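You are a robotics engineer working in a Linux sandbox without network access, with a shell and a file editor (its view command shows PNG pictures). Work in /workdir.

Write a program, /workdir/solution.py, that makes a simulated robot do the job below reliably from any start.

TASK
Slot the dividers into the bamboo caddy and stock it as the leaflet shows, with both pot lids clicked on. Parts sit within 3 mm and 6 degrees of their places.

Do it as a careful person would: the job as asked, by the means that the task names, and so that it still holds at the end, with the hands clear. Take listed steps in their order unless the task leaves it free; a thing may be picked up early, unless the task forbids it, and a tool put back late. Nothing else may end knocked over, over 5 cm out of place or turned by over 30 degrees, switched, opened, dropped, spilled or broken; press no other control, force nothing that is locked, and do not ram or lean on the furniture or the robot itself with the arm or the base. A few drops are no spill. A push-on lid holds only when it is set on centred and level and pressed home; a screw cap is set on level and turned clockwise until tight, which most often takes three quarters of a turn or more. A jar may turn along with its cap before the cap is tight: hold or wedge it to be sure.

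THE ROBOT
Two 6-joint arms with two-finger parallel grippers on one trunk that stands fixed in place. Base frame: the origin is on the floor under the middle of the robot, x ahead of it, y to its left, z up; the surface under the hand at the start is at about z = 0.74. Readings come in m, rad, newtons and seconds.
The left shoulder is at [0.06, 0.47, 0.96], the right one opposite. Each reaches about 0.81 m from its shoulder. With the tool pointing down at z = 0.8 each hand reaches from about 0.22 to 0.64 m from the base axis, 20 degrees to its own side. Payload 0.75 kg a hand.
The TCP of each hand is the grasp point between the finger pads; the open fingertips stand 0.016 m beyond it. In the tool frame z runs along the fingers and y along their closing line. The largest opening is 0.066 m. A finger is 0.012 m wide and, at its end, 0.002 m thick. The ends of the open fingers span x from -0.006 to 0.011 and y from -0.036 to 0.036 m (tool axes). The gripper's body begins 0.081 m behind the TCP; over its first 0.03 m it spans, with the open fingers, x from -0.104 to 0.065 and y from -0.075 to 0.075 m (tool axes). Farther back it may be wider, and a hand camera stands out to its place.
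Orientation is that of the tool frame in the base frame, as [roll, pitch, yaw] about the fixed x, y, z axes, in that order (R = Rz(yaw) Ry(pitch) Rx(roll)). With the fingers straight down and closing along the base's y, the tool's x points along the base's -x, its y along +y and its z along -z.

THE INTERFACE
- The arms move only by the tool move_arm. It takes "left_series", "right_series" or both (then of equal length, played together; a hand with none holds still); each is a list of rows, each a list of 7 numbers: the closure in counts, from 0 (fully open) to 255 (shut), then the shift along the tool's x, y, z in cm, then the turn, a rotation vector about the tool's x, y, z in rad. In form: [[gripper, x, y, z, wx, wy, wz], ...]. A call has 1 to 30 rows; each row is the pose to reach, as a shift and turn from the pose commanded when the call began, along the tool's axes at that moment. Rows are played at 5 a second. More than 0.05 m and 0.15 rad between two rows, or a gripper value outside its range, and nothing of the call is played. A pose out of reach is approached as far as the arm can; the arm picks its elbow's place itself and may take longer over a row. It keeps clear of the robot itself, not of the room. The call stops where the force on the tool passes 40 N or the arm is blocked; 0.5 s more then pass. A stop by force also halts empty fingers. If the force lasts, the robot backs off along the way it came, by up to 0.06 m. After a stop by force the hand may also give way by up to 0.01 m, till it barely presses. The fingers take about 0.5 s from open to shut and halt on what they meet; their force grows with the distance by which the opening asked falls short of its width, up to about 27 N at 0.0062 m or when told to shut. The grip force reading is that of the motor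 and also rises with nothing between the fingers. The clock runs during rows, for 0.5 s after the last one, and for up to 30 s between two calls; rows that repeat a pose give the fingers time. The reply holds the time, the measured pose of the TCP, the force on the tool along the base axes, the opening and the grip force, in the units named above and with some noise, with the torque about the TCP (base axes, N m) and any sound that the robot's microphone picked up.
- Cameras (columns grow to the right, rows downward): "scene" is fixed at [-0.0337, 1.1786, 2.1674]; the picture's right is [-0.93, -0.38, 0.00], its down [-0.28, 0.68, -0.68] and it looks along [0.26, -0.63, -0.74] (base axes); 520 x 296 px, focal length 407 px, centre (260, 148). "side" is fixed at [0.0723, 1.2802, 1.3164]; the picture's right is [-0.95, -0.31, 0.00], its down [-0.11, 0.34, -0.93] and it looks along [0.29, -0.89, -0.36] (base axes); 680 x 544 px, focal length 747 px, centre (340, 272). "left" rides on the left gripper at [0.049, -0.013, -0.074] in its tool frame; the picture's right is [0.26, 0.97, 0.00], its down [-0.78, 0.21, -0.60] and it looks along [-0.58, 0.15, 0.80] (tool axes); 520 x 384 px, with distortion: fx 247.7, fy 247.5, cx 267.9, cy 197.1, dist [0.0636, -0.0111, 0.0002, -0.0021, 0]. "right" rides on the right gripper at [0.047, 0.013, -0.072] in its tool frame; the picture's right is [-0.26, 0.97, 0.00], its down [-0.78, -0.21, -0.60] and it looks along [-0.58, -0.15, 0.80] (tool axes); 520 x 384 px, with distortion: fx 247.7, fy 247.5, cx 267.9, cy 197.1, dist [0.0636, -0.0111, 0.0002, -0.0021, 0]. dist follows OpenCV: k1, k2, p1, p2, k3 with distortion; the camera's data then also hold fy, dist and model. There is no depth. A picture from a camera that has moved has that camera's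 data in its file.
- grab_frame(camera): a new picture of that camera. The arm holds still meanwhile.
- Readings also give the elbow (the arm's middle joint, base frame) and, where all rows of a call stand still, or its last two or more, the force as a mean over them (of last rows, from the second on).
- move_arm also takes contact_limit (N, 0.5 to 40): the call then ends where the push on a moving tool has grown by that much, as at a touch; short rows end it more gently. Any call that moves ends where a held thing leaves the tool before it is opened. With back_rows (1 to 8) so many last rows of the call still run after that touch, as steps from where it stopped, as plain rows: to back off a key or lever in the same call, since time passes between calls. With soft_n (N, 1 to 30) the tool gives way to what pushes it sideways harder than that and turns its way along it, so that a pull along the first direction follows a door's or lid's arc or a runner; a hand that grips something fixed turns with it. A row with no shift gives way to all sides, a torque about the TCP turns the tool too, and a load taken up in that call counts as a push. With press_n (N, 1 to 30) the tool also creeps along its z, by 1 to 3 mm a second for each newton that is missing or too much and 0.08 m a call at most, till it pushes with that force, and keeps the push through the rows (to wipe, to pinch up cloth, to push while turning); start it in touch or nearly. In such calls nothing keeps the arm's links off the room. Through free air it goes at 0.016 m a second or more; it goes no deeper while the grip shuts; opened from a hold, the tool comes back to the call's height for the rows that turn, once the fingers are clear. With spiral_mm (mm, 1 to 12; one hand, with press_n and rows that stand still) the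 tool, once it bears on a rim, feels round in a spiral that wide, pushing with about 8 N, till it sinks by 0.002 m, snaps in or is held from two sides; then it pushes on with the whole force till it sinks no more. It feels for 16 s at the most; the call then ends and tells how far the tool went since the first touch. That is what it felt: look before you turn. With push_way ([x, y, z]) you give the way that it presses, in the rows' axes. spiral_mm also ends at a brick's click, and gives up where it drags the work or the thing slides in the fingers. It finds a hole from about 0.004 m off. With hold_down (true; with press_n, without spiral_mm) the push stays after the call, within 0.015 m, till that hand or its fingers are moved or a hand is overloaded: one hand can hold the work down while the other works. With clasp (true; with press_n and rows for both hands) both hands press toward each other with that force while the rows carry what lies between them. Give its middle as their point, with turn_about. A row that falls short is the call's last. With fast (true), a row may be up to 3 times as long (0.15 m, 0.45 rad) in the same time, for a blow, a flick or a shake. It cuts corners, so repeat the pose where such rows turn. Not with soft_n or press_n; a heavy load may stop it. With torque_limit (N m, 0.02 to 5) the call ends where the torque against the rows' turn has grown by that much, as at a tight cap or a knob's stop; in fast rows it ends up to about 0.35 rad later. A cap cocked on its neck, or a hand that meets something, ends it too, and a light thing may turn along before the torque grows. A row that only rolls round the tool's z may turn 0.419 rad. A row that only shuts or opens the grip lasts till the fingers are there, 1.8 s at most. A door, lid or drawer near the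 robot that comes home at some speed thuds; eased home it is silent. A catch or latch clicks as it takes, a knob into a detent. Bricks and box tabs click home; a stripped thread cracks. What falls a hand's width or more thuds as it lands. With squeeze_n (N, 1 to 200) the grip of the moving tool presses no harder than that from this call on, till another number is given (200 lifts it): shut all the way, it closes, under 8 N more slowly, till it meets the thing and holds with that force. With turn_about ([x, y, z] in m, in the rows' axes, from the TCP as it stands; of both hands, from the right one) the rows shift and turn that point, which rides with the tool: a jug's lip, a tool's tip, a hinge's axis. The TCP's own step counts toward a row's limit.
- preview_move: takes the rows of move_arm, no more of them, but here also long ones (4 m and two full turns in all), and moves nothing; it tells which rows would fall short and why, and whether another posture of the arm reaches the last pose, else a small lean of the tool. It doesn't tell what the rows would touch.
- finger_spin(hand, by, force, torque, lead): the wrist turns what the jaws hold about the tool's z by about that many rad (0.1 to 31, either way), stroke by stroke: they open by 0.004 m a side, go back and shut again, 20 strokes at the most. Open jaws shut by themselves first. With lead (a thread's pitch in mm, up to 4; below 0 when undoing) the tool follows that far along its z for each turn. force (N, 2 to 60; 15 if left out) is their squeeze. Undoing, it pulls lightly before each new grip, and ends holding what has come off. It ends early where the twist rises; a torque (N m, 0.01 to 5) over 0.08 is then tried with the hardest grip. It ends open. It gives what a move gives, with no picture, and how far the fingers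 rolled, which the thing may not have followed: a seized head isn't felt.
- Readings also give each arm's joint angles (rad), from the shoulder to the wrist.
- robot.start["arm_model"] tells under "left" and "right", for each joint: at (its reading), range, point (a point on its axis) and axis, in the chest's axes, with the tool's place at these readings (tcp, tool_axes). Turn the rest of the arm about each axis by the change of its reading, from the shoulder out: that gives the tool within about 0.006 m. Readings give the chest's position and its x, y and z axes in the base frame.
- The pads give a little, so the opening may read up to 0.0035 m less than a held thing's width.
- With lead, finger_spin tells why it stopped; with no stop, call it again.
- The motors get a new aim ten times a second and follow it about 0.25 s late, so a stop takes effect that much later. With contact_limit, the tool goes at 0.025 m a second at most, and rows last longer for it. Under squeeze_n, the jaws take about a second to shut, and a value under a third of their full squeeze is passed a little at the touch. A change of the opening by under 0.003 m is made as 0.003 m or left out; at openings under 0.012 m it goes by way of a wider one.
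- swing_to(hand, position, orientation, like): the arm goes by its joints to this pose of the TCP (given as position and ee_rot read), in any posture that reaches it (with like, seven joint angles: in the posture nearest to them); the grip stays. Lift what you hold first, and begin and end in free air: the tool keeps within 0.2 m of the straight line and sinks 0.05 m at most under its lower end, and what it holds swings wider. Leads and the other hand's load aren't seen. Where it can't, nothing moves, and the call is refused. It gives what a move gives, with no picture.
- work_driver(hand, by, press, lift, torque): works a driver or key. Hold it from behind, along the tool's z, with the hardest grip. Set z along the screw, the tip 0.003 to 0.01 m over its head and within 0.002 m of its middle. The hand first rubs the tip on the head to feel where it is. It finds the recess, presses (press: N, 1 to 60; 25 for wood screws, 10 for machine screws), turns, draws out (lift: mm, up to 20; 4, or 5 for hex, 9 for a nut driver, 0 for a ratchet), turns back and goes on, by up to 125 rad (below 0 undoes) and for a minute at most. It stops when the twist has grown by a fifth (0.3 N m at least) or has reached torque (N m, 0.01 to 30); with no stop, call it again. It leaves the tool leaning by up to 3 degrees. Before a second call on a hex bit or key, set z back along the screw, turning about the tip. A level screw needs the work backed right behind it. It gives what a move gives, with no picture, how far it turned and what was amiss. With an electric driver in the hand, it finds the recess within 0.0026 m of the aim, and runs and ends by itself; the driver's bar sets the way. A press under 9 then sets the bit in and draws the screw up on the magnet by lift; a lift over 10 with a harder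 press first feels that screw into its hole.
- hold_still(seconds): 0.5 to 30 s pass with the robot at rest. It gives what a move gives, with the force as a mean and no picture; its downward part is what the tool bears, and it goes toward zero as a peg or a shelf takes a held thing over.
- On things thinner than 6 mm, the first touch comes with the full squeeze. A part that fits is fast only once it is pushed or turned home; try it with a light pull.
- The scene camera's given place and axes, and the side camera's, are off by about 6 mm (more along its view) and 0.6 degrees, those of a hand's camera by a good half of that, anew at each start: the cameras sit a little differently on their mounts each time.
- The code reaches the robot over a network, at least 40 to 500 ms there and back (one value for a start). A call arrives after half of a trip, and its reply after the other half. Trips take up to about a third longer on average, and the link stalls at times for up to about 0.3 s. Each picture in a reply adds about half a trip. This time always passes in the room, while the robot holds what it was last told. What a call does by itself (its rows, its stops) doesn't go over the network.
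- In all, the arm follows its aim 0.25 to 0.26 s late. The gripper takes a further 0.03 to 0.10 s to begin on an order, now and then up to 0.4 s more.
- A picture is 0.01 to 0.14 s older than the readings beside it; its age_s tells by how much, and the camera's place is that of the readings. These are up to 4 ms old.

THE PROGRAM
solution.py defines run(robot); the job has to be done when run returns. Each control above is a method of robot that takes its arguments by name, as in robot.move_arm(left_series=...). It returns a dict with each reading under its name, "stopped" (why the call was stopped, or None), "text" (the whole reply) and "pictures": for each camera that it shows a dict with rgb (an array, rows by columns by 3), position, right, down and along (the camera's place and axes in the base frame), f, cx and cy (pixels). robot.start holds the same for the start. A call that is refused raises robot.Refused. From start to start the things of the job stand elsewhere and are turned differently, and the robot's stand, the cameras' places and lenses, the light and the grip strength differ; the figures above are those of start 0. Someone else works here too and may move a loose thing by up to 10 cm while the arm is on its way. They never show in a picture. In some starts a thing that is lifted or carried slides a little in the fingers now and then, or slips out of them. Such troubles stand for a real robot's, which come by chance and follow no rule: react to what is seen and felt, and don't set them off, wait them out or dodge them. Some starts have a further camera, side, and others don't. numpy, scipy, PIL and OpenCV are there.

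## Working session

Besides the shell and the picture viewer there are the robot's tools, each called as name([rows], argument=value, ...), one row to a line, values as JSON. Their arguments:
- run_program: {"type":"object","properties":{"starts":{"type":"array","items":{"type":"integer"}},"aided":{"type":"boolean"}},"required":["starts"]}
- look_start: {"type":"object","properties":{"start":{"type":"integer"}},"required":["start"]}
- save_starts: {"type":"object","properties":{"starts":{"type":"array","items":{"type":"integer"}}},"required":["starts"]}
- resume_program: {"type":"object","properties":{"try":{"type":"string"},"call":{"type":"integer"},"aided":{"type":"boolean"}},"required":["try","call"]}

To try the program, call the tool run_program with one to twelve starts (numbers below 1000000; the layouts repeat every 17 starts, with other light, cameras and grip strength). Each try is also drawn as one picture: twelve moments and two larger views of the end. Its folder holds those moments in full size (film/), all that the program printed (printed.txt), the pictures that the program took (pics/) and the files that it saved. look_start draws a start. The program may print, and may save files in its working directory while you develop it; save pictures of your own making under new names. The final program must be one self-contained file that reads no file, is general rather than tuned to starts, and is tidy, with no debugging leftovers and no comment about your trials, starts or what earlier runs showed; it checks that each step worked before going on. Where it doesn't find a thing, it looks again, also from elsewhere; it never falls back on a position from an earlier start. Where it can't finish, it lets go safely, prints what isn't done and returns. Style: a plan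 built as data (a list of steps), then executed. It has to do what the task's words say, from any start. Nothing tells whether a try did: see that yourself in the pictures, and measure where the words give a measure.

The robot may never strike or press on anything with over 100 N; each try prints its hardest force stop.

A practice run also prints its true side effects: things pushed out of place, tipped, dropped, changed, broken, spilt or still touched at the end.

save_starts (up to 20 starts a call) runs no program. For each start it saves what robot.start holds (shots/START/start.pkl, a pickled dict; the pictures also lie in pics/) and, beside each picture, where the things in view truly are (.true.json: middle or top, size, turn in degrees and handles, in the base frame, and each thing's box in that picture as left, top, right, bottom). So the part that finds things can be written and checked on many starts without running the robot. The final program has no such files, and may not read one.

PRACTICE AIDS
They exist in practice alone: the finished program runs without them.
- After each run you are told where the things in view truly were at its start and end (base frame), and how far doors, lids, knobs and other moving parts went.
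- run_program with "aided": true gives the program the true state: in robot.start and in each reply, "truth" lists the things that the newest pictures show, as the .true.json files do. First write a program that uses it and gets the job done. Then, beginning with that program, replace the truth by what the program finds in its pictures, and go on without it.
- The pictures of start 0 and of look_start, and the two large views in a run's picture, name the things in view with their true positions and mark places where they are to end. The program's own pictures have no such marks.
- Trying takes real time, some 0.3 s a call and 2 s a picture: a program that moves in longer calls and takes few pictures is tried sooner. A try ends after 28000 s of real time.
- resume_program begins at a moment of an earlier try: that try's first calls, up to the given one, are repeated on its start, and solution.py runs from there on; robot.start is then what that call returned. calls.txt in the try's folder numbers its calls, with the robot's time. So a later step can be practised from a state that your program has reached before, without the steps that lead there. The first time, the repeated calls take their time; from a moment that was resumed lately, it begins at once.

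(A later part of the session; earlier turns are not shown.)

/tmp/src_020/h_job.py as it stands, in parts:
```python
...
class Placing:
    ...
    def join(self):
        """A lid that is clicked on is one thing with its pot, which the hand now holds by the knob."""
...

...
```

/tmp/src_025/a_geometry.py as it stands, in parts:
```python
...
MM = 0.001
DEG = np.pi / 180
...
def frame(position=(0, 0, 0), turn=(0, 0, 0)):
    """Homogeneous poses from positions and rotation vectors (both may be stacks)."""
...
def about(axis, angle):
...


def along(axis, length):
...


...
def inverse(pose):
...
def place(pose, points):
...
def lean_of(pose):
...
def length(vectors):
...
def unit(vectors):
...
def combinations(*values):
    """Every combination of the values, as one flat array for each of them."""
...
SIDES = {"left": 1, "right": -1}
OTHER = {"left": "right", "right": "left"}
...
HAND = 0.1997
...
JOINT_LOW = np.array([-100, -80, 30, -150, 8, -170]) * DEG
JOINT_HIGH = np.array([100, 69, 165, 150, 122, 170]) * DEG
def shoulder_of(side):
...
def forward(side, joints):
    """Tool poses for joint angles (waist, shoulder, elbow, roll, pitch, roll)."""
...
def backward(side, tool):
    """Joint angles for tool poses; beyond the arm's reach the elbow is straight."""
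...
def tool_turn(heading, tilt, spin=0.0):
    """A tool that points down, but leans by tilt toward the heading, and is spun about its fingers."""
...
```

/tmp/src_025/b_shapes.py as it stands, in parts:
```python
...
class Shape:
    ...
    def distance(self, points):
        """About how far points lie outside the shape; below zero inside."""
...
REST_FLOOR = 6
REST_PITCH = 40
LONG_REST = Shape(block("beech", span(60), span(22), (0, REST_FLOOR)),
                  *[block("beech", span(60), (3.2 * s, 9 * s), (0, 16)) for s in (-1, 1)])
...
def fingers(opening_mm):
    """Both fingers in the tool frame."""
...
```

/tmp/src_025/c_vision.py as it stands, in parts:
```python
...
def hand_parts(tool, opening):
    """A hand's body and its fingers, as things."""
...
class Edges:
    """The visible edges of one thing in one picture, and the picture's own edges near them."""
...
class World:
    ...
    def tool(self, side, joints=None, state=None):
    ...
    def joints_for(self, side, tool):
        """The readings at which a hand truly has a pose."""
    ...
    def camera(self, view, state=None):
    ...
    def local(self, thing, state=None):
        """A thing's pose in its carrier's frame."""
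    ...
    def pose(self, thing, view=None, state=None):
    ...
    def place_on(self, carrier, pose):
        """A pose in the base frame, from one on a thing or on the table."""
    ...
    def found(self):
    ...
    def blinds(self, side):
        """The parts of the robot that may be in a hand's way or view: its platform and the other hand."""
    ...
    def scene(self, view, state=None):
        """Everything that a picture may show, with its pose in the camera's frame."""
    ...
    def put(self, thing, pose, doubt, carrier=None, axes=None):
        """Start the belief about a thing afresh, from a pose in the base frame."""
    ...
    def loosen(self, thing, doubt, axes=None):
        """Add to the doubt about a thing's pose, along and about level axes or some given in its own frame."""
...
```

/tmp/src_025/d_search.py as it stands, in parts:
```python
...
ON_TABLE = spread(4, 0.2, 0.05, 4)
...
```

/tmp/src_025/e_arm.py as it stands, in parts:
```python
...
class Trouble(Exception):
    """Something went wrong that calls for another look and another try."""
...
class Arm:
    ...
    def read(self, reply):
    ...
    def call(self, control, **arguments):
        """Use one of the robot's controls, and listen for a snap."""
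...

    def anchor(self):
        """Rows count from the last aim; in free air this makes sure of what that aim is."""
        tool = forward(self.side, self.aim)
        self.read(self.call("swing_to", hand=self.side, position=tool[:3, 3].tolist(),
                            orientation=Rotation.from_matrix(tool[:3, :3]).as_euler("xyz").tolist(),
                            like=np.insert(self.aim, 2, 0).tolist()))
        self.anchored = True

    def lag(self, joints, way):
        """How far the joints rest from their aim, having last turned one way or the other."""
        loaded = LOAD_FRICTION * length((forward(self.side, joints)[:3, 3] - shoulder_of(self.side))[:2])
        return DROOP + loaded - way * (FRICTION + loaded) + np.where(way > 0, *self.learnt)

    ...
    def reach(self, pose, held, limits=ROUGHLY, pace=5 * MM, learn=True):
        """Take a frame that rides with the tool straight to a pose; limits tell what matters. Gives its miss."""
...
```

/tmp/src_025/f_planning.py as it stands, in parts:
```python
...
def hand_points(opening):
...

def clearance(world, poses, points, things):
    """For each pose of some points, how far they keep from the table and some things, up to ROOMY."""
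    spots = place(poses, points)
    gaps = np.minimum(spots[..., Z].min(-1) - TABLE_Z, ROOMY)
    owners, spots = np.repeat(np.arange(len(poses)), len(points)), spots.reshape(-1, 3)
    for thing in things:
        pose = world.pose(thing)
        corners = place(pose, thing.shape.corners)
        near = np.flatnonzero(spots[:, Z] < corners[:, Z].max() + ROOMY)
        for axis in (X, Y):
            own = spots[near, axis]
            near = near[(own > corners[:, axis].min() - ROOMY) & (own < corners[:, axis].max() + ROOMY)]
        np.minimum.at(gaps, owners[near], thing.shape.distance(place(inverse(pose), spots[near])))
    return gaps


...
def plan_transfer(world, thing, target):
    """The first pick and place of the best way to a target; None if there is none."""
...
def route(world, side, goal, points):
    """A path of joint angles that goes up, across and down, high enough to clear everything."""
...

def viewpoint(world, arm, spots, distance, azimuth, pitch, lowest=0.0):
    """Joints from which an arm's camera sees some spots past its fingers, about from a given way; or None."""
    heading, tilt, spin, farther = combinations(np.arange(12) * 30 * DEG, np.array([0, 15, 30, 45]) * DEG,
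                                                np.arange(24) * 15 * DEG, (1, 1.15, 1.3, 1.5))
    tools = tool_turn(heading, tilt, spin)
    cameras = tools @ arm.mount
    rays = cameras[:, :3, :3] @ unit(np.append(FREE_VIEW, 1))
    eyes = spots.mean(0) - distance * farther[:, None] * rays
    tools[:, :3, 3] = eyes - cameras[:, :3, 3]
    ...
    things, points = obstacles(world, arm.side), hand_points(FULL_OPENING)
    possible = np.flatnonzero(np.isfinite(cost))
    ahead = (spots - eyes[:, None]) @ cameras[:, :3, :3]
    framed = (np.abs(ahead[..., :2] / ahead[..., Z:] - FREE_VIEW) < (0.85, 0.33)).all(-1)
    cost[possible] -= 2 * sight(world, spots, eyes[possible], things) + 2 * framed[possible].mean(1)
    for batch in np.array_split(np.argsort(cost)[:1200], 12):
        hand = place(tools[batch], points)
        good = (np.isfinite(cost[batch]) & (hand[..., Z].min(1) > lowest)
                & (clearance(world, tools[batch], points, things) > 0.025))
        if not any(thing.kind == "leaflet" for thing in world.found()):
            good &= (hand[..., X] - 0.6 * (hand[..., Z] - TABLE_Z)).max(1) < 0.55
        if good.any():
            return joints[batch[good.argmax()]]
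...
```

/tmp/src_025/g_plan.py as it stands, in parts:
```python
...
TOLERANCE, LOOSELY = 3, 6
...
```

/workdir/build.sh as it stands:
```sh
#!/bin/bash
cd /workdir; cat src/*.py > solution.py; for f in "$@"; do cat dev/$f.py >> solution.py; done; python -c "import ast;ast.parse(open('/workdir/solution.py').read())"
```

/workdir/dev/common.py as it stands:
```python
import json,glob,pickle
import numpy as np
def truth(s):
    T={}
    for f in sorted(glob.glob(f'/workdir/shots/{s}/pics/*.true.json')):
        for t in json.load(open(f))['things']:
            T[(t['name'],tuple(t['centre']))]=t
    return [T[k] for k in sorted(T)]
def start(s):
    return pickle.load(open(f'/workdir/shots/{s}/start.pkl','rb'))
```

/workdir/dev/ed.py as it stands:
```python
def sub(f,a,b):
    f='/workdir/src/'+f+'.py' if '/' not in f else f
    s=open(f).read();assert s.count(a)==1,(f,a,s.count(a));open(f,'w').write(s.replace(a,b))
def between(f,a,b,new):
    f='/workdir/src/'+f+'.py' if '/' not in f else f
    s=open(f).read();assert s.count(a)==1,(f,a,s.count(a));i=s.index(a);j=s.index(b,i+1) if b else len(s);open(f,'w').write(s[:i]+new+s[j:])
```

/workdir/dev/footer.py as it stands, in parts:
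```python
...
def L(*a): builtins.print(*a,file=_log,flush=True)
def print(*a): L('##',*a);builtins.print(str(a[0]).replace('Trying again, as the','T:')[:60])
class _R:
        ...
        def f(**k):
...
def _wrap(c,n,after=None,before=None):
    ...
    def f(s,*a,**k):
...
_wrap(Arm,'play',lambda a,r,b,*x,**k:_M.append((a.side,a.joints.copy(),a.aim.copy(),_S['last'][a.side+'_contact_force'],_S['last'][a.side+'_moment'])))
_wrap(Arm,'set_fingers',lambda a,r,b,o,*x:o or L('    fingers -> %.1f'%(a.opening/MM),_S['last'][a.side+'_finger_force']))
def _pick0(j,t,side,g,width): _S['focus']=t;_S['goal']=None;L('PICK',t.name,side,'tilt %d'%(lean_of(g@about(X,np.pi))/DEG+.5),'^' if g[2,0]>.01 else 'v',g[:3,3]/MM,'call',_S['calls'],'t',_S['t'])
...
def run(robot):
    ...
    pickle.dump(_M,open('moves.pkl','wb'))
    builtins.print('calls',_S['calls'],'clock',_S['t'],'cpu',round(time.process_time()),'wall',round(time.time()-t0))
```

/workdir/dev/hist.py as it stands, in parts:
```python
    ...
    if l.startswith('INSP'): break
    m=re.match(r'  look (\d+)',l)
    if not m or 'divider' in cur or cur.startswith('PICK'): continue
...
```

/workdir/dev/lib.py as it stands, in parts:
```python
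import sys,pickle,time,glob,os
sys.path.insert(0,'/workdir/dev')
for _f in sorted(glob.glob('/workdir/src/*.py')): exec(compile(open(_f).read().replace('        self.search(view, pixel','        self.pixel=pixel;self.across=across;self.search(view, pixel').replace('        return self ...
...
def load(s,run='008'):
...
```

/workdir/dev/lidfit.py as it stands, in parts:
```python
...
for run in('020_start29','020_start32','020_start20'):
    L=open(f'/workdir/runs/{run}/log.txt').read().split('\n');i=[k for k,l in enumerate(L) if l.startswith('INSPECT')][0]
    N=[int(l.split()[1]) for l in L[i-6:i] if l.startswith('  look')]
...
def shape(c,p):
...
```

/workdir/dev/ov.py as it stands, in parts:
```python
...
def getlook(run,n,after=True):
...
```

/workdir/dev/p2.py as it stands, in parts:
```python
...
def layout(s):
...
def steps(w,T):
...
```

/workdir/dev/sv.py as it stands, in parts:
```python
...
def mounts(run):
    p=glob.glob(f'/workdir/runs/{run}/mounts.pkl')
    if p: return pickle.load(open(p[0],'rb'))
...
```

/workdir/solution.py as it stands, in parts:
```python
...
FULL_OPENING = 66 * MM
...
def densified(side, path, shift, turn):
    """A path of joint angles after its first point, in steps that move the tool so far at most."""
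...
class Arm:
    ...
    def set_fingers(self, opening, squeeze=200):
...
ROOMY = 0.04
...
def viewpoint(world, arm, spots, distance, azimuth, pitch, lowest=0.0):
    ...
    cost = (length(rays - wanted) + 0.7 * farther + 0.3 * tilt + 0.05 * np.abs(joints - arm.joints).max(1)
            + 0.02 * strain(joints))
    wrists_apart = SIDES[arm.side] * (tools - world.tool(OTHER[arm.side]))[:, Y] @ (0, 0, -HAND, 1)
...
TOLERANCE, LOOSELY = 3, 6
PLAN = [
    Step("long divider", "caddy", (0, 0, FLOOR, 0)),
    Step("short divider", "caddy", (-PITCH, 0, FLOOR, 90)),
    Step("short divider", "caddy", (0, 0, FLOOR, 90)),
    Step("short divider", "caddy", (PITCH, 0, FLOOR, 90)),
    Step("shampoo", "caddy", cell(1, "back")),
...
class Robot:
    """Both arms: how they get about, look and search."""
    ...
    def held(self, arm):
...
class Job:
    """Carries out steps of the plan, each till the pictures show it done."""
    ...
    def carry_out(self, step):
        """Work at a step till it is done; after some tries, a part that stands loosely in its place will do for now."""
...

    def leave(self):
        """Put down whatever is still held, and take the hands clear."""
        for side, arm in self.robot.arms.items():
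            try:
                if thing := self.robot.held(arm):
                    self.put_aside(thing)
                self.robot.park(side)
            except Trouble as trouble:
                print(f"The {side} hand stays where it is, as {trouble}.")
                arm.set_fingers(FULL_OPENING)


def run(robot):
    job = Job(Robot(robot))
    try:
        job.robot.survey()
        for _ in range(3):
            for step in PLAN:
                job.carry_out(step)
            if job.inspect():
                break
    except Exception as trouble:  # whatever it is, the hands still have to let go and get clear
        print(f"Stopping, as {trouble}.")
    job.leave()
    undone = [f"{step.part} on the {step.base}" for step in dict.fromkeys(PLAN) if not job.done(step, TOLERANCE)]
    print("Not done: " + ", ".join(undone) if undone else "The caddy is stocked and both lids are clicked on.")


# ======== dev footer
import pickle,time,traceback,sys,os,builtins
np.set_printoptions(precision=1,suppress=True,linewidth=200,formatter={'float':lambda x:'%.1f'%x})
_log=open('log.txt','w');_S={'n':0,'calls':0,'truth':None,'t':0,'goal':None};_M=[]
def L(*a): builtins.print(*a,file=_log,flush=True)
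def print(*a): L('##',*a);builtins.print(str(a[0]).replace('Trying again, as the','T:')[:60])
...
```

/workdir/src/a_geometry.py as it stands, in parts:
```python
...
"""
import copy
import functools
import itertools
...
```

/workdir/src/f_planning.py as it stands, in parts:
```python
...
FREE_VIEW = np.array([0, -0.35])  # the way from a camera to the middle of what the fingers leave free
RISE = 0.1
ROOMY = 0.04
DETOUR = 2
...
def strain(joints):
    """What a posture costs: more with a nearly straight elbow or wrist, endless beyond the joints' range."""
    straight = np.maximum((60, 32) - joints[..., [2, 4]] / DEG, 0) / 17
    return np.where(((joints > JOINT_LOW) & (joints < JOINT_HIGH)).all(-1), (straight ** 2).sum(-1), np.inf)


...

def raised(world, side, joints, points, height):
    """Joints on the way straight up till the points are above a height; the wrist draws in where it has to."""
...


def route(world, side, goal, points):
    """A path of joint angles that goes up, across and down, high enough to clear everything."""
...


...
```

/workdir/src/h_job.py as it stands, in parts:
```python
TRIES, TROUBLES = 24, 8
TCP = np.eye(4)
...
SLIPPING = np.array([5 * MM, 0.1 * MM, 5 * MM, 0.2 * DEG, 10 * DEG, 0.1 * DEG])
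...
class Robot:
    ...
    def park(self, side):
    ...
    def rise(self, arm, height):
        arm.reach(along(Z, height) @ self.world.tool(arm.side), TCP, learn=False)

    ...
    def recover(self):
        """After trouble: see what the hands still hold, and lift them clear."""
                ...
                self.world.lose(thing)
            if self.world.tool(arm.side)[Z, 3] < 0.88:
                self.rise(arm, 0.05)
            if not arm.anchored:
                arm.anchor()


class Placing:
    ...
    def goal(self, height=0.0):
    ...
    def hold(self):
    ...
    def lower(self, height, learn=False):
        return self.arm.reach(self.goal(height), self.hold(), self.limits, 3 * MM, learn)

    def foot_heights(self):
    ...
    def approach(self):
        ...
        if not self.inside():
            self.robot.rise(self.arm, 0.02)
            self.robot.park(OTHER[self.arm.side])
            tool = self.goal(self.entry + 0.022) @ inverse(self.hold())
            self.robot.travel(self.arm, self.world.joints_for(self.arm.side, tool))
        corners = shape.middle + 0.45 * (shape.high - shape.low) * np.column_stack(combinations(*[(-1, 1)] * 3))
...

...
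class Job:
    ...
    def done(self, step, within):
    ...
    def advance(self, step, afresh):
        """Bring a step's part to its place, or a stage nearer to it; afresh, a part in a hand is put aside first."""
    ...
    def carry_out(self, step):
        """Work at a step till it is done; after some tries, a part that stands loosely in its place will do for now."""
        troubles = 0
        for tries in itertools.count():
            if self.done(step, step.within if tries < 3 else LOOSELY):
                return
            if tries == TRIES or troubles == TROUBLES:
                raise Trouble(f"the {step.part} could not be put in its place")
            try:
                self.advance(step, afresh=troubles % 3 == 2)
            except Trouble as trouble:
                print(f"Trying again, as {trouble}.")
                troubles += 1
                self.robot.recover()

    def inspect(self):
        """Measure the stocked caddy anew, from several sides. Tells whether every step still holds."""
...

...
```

```bash
cd /workdir/dev; cat > /tmp/e5.py <<'EOF'
import sys; sys.path.insert(0,'/workdir/dev')
from ed import *
P='f_planning'
sub(P,'''def clearance(world,''','''def shaft(world, side):
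    """A hand at all the heights where the other one would meet it, as either goes straight up or down."""
    return [part for rise in np.arange(-0.21, 0.08, 0.035)
            for part in hand_parts(along(Z, rise) @ world.tool(side), world.openings[side])]


def clearance(world,''')
sub(P,'''                & (clearance(world, tools[batch], points, things) > 0.025))
''','''                & (clearance(world, tools[batch], points, things) > 0.025))
        good[good] = clearance(world, tools[batch[good]], points, shaft(world, OTHER[arm.side])) > 0.022
''')
EOF
python /tmp/e5.py; cat > s4.py <<'EOF'
from ov import *
import re,types,lib
new=viewpoint
src=open('/tmp/src_025/f_planning.py').read();exec(src[src.index('def viewpoint'):].replace('def viewpoint','def old'))
R={'old':[],'new':[]}
for run in sys.argv[1:]:
    log=open(f'/workdir/runs/{run}/log.txt').read();mounts=pickle.load(open(f'/workdir/runs/{run}/mounts.pkl','rb'))
    for blk in log.split('\nPLACE ')[1:]:
        N=re.findall(r'look (\d+) ',blk)
        if len(N)<2: continue
        w,T,v=getlook(run,int(N[1]),False);t=next((t for t in w.things if t.carrier==OTHER[v.side]),None)
        if t is None or t.kind not in os.environ.get('KIND',t.kind): continue
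        sh=t.shape;spots=place(along(Z,-.018)@w.pose(t),sh.middle+.45*(sh.high-sh.low)*np.column_stack(combinations(*[(-1,1)]*3)))
        arm=types.SimpleNamespace(side=v.side,mount=mounts[v.side],joints=backward(v.side,frame((0.27,0.5*SIDES[v.side],1.05))@tool_turn(0,0)))
        away=spots.mean(0)-shoulder_of(v.side);o=[]
        for name,f in(('old',old),('new',new)):
            t0=time.process_time();q=f(w,arm,spots,.19,np.arctan2(away[1],away[0]),45*DEG);dt=time.process_time()-t0
            if q is None: o.append(None);print(run,N[1],name,'NONE');continue
            v.joints=q;C=w.camera(v);d=spots.mean(0)-C[:3,3]
            e=Edges(v,t,w.scene(v),C[Z,:3],np.eye(6)*1e-9);c0=w.cov.copy();w.cov[:]=0;w.loosen(t,SLIPPING,inverse(w.local(t)));Pr=w.cov[t.slot,t.slot].copy();w.cov=c0
            I=e.slopes.T@e.slopes if e.count else np.zeros((6,6));Po=Pr@inverse(np.eye(6)+I@Pr);sd=np.sqrt(np.diag(Po))
            r=[length(d)/MM,np.degrees(np.arccos(-d[2]/length(d))),e.count,length(sd[:3])/MM,length(sd[3:5])/DEG,dt];R[name].append(r);o.append(np.array(r))
        if o[0] is not None and o[1] is not None and max(o[0][3],o[1][3])>float(os.environ.get('TH',.7)): print(run,N[1],t.name,*o)
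for k,r in R.items(): print(k,len(r),'\n',np.percentile(r,[5,50,95,100],axis=0))
EOF
(KIND="divider lid" python s4.py 026_start47 026_start54 024_start11 024_start14 024_start16 > /tmp/o1 & KIND="divider lid" python s4.py 024_start38 024_start40 024_start41 024_start42 024_start43 >/tmp/o2; wait); cat /tmp/o1 /tmp/o2
```

```text
026_start54 41 short divider 3 [246.77  43.76  66.     0.71   0.76   0.11] [246.77  43.76  66.     0.71   0.76   0.15]
024_start11 152 lid 2 [218.11  47.51  36.     0.66   1.83   0.21] [246.61  47.81  32.     0.71   1.98   0.28]
024_start11 161 lid 1 [284.65  58.46  25.     0.84   1.77   0.15] [284.65  58.46  25.     0.84   1.77   0.28]
024_start14 132 lid 2 [223.1   46.56  31.     0.65   1.73   0.19] [251.59  46.59  31.     0.74   1.98   0.35]
024_start16 131 lid 2 [252.59  44.62  36.     0.72   1.96   0.15] [290.59  46.33  30.     0.81   2.3    0.21]
old 28 
 [[213.34  43.76  25.7    0.25   0.2    0.13]
 [284.33  46.81  62.     0.44   0.48   0.16]
 [290.62  60.71 206.15   0.72   2.26   0.21]
 [290.65  62.46 212.     0.84   2.4    0.22]]
new 28 
 [[223.2   45.37  25.7    0.26   0.21   0.16]
 [285.04  47.21  58.5    0.46   0.48   0.25]
 [290.62  60.16 197.75   0.79   2.36   0.34]
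 [290.65  61.14 212.     0.84   2.4    0.35]]
024_start38 185 lid 1 [289.09  47.53  31.     0.82   2.     0.13] [289.09  47.53  31.     0.82   2.     0.22]
024_start40 31 short divider 2 [294.62  52.83  39.     0.85   0.81   0.14] [294.62  52.83  39.     0.85   0.81   0.24]
024_start40 42 short divider 1 [256.7   47.72  67.     0.78   0.82   0.13] [256.7   47.72  67.     0.78   0.82   0.14]
024_start40 149 lid 1 [294.83  46.22  29.     0.88   2.36   0.21] [294.83  46.22  29.     0.88   2.36   0.25]
024_start43 142 lid 2 [288.58  46.11  24.     0.74   2.65   0.14] [288.58  46.11  24.     0.74   2.65   0.26]
old 34 
 [[221.05  44.82  27.3    0.3    0.23   0.13]
 [281.79  47.46  65.     0.44   0.52   0.18]
 [295.15  56.89 166.45   0.83   2.26   0.23]
 [295.82  61.08 218.     0.88   2.65   0.31]]
new 34 
 [[221.05  43.13  27.3    0.31   0.23   0.14]
 [281.79  47.46  65.     0.45   0.49   0.26]
 [295.15  58.83 171.     0.83   2.26   0.33]
 [295.82  61.08 230.     0.88   2.65   0.34]]
```

```bash
cd /workdir/dev; cat > /tmp/e6.py <<'EOF'
import sys; sys.path.insert(0,'/workdir/dev')
from ed import *
P,J,A='f_planning','h_job','e_arm'
between(P,'def stopovers(','    x, y = combinations(np.arange(0.24','''def free_slots(world, divider):
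    """Places for a divider in the other rest's empty slots, midway or shifted along them, as rest and pose in it."""
    others = [other for other in world.found() if other is not divider]
    for rest in (other for other in others if other.kind == "rest" and other is not divider.carrier):
        rows = (0,) if rest.shape is LONG_REST else (-REST_PITCH, 0, REST_PITCH)
        for share, y in itertools.product((0, -0.5, 0.5), rows):
            slot = frame((share * rest.shape.high[X], y * MM, REST_FLOOR * MM))
            if clearance(world, (along(Z, 6 * MM) @ world.place_on(rest, slot))[None], divider.shape.points,
                         [other for other in others if other is not rest])[0] > 10 * MM:
                yield rest, slot


def stopovers(world, thing):
    """Free places to put a thing down on its way, as carrier and pose in it: slots of the rests, or the table."""
    if thing.kind == "divider":
        return list(free_slots(world, thing))
''')
EOF
python /tmp/e6.py; cat > p7.py <<'EOF'
from p2 import *
import lib
a,b=map(float,os.environ.get('E','60 17').split())
def strain(joints):
    straight = np.maximum((a, 32) - joints[..., [2, 4]] / DEG, 0) / (b,17)
    return np.where(((joints > JOINT_LOW) & (joints < JOINT_HIGH)).all(-1), (straight ** 2).sum(-1), np.inf)
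lib.strain=strain;A=[]
for s in map(int,sys.argv[1:]):
    w,T=layout(s);o=[]
    for st,t,tg in steps(w,T):
        if os.environ.get('KIND',t.kind)!=t.kind: continue
        for k in range(3):
            way=plan_transfer(w,t,tg)
            if not way: o.append(t.name+' INF');break
            end=(w.place_on(*way.stopover) if way.stopover else tg)@about(Z,way.turn)
            e=[backward(way.side,along(Z,h)@p@way.grasp)[2]/DEG for p,h in((w.pose(t),.02),(end,.04))];tilt=180-lean_of(way.grasp)/DEG;A.append((*e,tilt))
            if min(e)<50: o.append('%s%s %d/%d t%d'%(t.name[:4],'*'*bool(way.stopover),*e,round(tilt)))
            if not way.stopover: break
            w.put(t,end,ON_TABLE*0,way.stopover[0])
    print(s,'; '.join(o),flush=True)
A=np.array(A);print(len(A),(A[:,:2]<50).sum(0),(A[:,:2]<45).sum(0),'tilt',A[:,2].mean(),(A[:,2]>40).sum())
EOF
(E="60 17" python p7.py $(seq 0 16) >/tmp/o1 & E="63 13" python p7.py $(seq 0 16) > /tmp/o2; wait); paste -d'|' /tmp/o1 /tmp/o2
```

```text
Still running in the background as job /tmp/bash_jobs.1000/2f9e0f8914dd (pid 4972).
```

```bash
cat /tmp/bash_jobs.1000/2f9e0f8914dd/std*
```

```text
0 shor 101/43 t37|0 
1 show 48/96 t44|1 
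2 |2 
3 bath 63/49 t44|3 bath 63/49 t44
missing 4 pot lid|missing 4 pot lid
4 shor 77/49 t22; sham 47/53 t50; show 113/44 t30; lid  64/48 t56|4 shor 77/49 t22
5 |5 
6 shor 99/44 t30|6 
7 shor 47/61 t30; show 128/49 t30|7 shor 47/61 t30
8 |8 
9 |9 
10 |10 
11 show 80/45 t12|11 
12 shor 82/47 t30; show* 46/128 t44|12 shor 82/47 t30
13 shor 90/37 t37|13 
14 shor 124/49 t22; show 60/45 t12|14 
15 show 114/44 t22; swab 89/39 t56|15 swab 46/53 t44
16 shor 104/49 t30; show 64/49 t56; swab 102/45 t37|16 shor 104/49 t30
268 [ 4 17] [0 6] tilt 17.250000004505285 13|280 [2 4] [0 0] tilt 17.921428575740773 13
```

```bash
cd /workdir/dev; cat > /tmp/e7.py <<'EOF'
import sys; sys.path.insert(0,'/workdir/dev')
from ed import *
P,J,A='f_planning','h_job','e_arm'
sub(P,"np.maximum((60, 32) - joints[..., [2, 4]] / DEG, 0) / 17","np.maximum((63, 32) - joints[..., [2, 4]] / DEG, 0) / (13, 17)")
sub(P,"np.arange(-0.21, 0.08, 0.035)","np.linspace(-0.18, 0.18, 11)")
between(P,'def raised(','def route(','''def lifted(side, tool, rises):
    """Poses at some heights straight over a tool's, but drawn in where the arm would be stretched straight."""
    tools = along(Z, rises) @ tool
    wrist = tool[:3, 3] - HAND * tool[:3, Z] - shoulder_of(side)
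    limit = np.sqrt(max(LONGEST_REACH, length(wrist) + 3 * MM) ** 2 - (wrist[Z] + rises) ** 2)
    tools[..., :2, 3] -= np.multiply.outer(np.maximum(length(wrist[:2]) - limit, 0), unit(wrist[:2]))
    return tools


def raised(world, side, joints, points, height):
    """Joints on the way up till some points that ride with the tool are above a height."""
    tool = world.tool(side, joints)
    rise = height - place(tool, points)[:, Z].min()
    if rise <= 0:
        return joints[None]
    return world.joints_for(side, lifted(side, tool, np.linspace(0, rise, 2 + int(rise / 0.02))[1:]))


''')
sub(P,"RISE = 0.1\n","LONGEST_REACH = 0.585  # from the shoulder to the wrist\nRISE = 0.1\n")
sub(J,"arm.reach(along(Z, height) @ self.world.tool(arm.side), TCP, learn=False)","arm.reach(lifted(arm.side, self.world.tool(arm.side), height), TCP, learn=False)")
between(A,'    def anchor(self)','    def lag(self','''    def anchor(self):
        """Rows count from the last aim; in free air this makes sure of what that aim is, unless it is refused."""
        tool = forward(self.side, self.aim)
        with contextlib.suppress(Trouble):
            self.read(self.call("swing_to", hand=self.side, position=tool[:3, 3].tolist(),
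                                orientation=Rotation.from_matrix(tool[:3, :3]).as_euler("xyz").tolist(),
                                like=np.insert(self.aim, 2, 0).tolist()))
            self.anchored = True

''')
sub('a_geometry','import copy\n','import contextlib\nimport copy\n')
sub(J,'''                self.rise(arm, 0.05)
            if not arm.anchored:
                arm.anchor()
''','''                self.rise(arm, 0.05)
''')
sub(J,'''            self.robot.rise(self.arm, 0.02)
            self.robot.park(OTHER[self.arm.side])
''','''            self.robot.park(OTHER[self.arm.side])
            self.robot.rise(self.arm, 0.02)
''')
sub(J,'''        return self.arm.reach(self.goal(height), self.hold(), self.limits, 3 * MM, learn)
''','''        """Take the thing to a height over its seat; the hand leans to make up for what has slid in its fingers."""
        tool, other_hand = self.goal(height) @ inverse(self.hold()), self.world.blinds(self.arm.side)[1:]
        spots = place(tool, hand_points(self.arm.opening))
        if min(part.shape.distance(place(inverse(part.base), spots)).min() for part in other_hand) < 8 * MM:
            self.robot.park(OTHER[self.arm.side])
            raise Trouble(f"the other hand was in the way of the {self.thing.name}")
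        self.arm.reach(self.goal(height), self.hold(), self.limits, 3 * MM, learn)
''')
between(J,'''        troubles = 0
        for tries in itertools.count():''','    def inspect(self','''        troubles = 0
        for tries in itertools.count():
            if self.done(step, step.within if tries < 3 else LOOSELY):
                return
            if tries == TRIES or troubles == TROUBLES:
                raise Trouble(f"the {step.part} could not be put in its place")
            try:
                self.advance(step, afresh=troubles % 3 == 2)
            except Trouble as trouble:
                print(f"Trying again, as {trouble}.")
                troubles += 1
                self.robot.recover()

''')
sub(J,'''            if self.world.tool(arm.side)[Z, 3] < 0.88:
                self.rise(arm, 0.05)
''','''            if self.world.tool(arm.side)[Z, 3] < 0.88:
                with contextlib.suppress(Trouble):
                    self.rise(arm, 0.05)
''')
EOF
python /tmp/e7.py; grep -n "def recover" -A12 ../src/h_job.py; sed -n '/def play/,/def follow/p' ../src/e_arm.py
```

```text
232:    def recover(self):
233-        """After trouble: see what the hands still hold, and lift them clear."""
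234-        for arm in self.arms.values():
235-            thing = self.held(arm)
236-            if thing and arm.opening < GRIPS[thing.kind].width * MM / 2:
237-                self.world.lose(thing)
238-            if self.world.tool(arm.side)[Z, 3] < 0.88:
239-                with contextlib.suppress(Trouble):
240-                    self.rise(arm, 0.05)
241-
242-
243-class Placing:
244-    """Putting down a held thing at a seat on a base, or on the table, while the other hand's camera watches."""
    def play(self, aims, **options):
        """Send aims for the joints as rows, and wait for the arm to rest."""
        aims = [*densified(self.side, [self.aim, *aims], 0.046, 0.14), aims[-1], aims[-1]]
        while aims:
            part, aims = aims[:20], aims[20:]
            steps = step_of(inverse(forward(self.side, self.aim)) @ forward(self.side, np.array(part)))
            rows = [[self.counts, *row] for row in (steps * np.repeat([100, 1], 3)).tolist()]
            reply = self.call("move_arm", **{f"{self.side}_series": rows}, **options)
            self.read(reply)
            self.aim = part[-1]
            if reply["stopped"]:
                self.aim, self.way, self.anchored = self.joints, np.zeros(6), False
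                raise Trouble(f"the {self.side} arm was stopped: {reply['stopped']}")

    def follow(self, path, pace, learn=True):
```

```bash
cd /workdir/dev; cat > /tmp/e8.py <<'EOF'
import sys; sys.path.insert(0,'/workdir/dev')
from ed import *
P,J,A='f_planning','h_job','e_arm'
between(J,'        tool, other_hand = self.goal(height)','            self.robot.park(OTHER[self.arm.side])\n            raise','''        tool, other = self.goal(height + ROOMY) @ inverse(self.hold()), OTHER[self.arm.side]
        if clearance(self.world, tool[None], hand_points(self.arm.opening), shaft(self.world, other))[0] < 8 * MM:
''')
sub(J,'''            self.robot.park(OTHER[self.arm.side])
            raise Trouble(f"the other hand was''','''            self.robot.park(other)
            raise Trouble(f"the other hand was''')
sub(P,"+ 0.02 * strain(joints))","+ 0.05 * strain(joints))")
sub(J,'''    def recover(self):
        """After trouble: see what the hands still hold, and lift them clear."""
''','''    def recover(self, trouble):
        """Tell what went wrong, see what the hands still hold, and lift them clear."""
        print(f"Trying again, as {trouble}.")
''')
sub(J,'''                    self.rise(arm, 0.05)
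''','''                    self.rise(arm, 0.05)

    def persist(self, action, *arguments):
        """Do something, with two more tries after trouble."""
        for _ in range(2):
            try:
                return action(*arguments)
            except Trouble as trouble:
                self.recover(trouble)
        return action(*arguments)
''')
sub(J,'''                print(f"Trying again, as {trouble}.")
                troubles += 1
                self.robot.recover()
''','''                troubles += 1
                self.robot.recover(trouble)
''')
between(J,'    def leave(self)',None,'''    def leave(self):
        """Put down whatever is still held, and take the hands clear."""
        robot = self.robot
        for arm, put_down in itertools.product(robot.arms.values(), (self.put_aside, robot.lay_back)):
            if thing := robot.held(arm):
                try:
                    put_down(thing)
                except Trouble as trouble:
                    robot.recover(trouble)
        for side, arm in robot.arms.items():
            try:
                if robot.held(arm):
                    arm.set_fingers(FULL_OPENING)
                robot.persist(robot.park, side)
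            except Trouble as trouble:
                print(f"The {side} hand stays where it is, as {trouble}.")


def run(robot):
    job = Job(Robot(robot))
    try:
        job.robot.persist(job.robot.survey)
        for _ in range(3):
            for step in PLAN:
                job.carry_out(step)
            if job.robot.persist(job.inspect):
                break
    except Exception as trouble:  # whatever it is, the hands still have to let go and get clear
        print(f"Stopping, as {trouble}.")
    job.leave()
    undone = [f"{step.part} on the {step.base}" for step in dict.fromkeys(PLAN) if not job.done(step, TOLERANCE)]
    print("Not done: " + ", ".join(undone) if undone else "The caddy is stocked and both lids are clicked on.")
''')
sub('/workdir/dev/footer.py','_wrap(Arm,\'set_fingers\'','''def _gap(a,path,pace,learn=True):
    w=a.world;Q=densified(a.side,[a.joints,*path],.015,.08);T=w.tool(a.side,Q);up=along(Z,1.)
    if length(T[:,:3,3]-w.tool(OTHER[a.side])[:3,3]).min()<.4:
        g=clearance(w,up@T,hand_points(a.opening),hand_parts(up@w.tool(OTHER[a.side]),w.openings[OTHER[a.side]]))/MM;_S['gap']=min(_S.get('gap',99),g.min())
        if g.min()<14: L('    GAP',a.side,'%.0f'%g.min(),'at',g.argmin(),'of',len(g))
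    _S['elbow']=min(_S.get('elbow',99),Q[:,2].min()/DEG)
_wrap(Arm,'follow',None,_gap)
_wrap(Arm,'set_fingers\'''')
sub('/workdir/dev/footer.py',"builtins.print('calls',","builtins.print('gap %d elbow %d'%(_S.get('gap',99),_S.get('elbow',99)),'calls',")
EOF
python /tmp/e8.py; cd ..; ./build.sh; awk 'length>120{print FNR": "length}' solution.py; ./build.sh footer; cd dev; (python s4.py 026_start47 026_start54 024_start11 024_start14 > /tmp/o1 & python s4.py 024_start38 024_start40 024_start41 >/tmp/o2; wait); grep -h NONE /tmp/o1 /tmp/o2; tail -qn 10 /tmp/o1 /tmp/o2; python - <<'EOF'
from lib import *
t=frame((.28,-.17,.81))@tool_turn(-1.24,30*DEG)
print(backward('left',t)/DEG,backward('left',lifted('left',t,.05))/DEG,lifted('left',t,.05)[:3,3],lifted('left',t,np.array([0,.05,.2]))[:,:3,3])
EOF
```

```text
old 61 
 [[189.59  42.93  24.     0.32   0.22   0.12]
 [283.93  46.63  63.     0.54   0.47   0.18]
 [289.55  58.59 158.     3.03   2.4    0.25]
 [289.63  60.78 212.     4.71   2.84   0.32]]
new 61 
 [[217.43  39.07  25.     0.32   0.23   0.2 ]
 [283.93  47.38  61.     0.57   0.45   0.27]
 [289.51  60.19 159.     1.58   2.02   0.36]
 [289.63  62.38 197.     3.15   2.4    0.44]]
old 53 
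 [[190.67  37.4   22.2    0.31   0.23   0.12]
 [257.81  47.57  57.     0.51   0.47   0.17]
 [294.82  60.54 127.2    1.45   1.95   0.29]
 [295.82  62.58 218.     1.9    2.36   0.34]]
new 53 
 [[197.54  32.37  25.2    0.32   0.26   0.15]
 [251.09  48.01  59.     0.52   0.44   0.25]
 [294.82  62.58 122.8    1.39   1.73   0.34]
 [295.82  63.24 193.     1.96   2.36   0.35]]
[71.03 59.03 46.51  0.01 44.46 -0.03] [71.03 55.43 43.83  0.01 50.74 -0.03] [ 0.28 -0.17  0.86] [[ 0.28 -0.17  0.81]
 [ 0.28 -0.17  0.86]
 [ 0.27 -0.14  1.01]]
```

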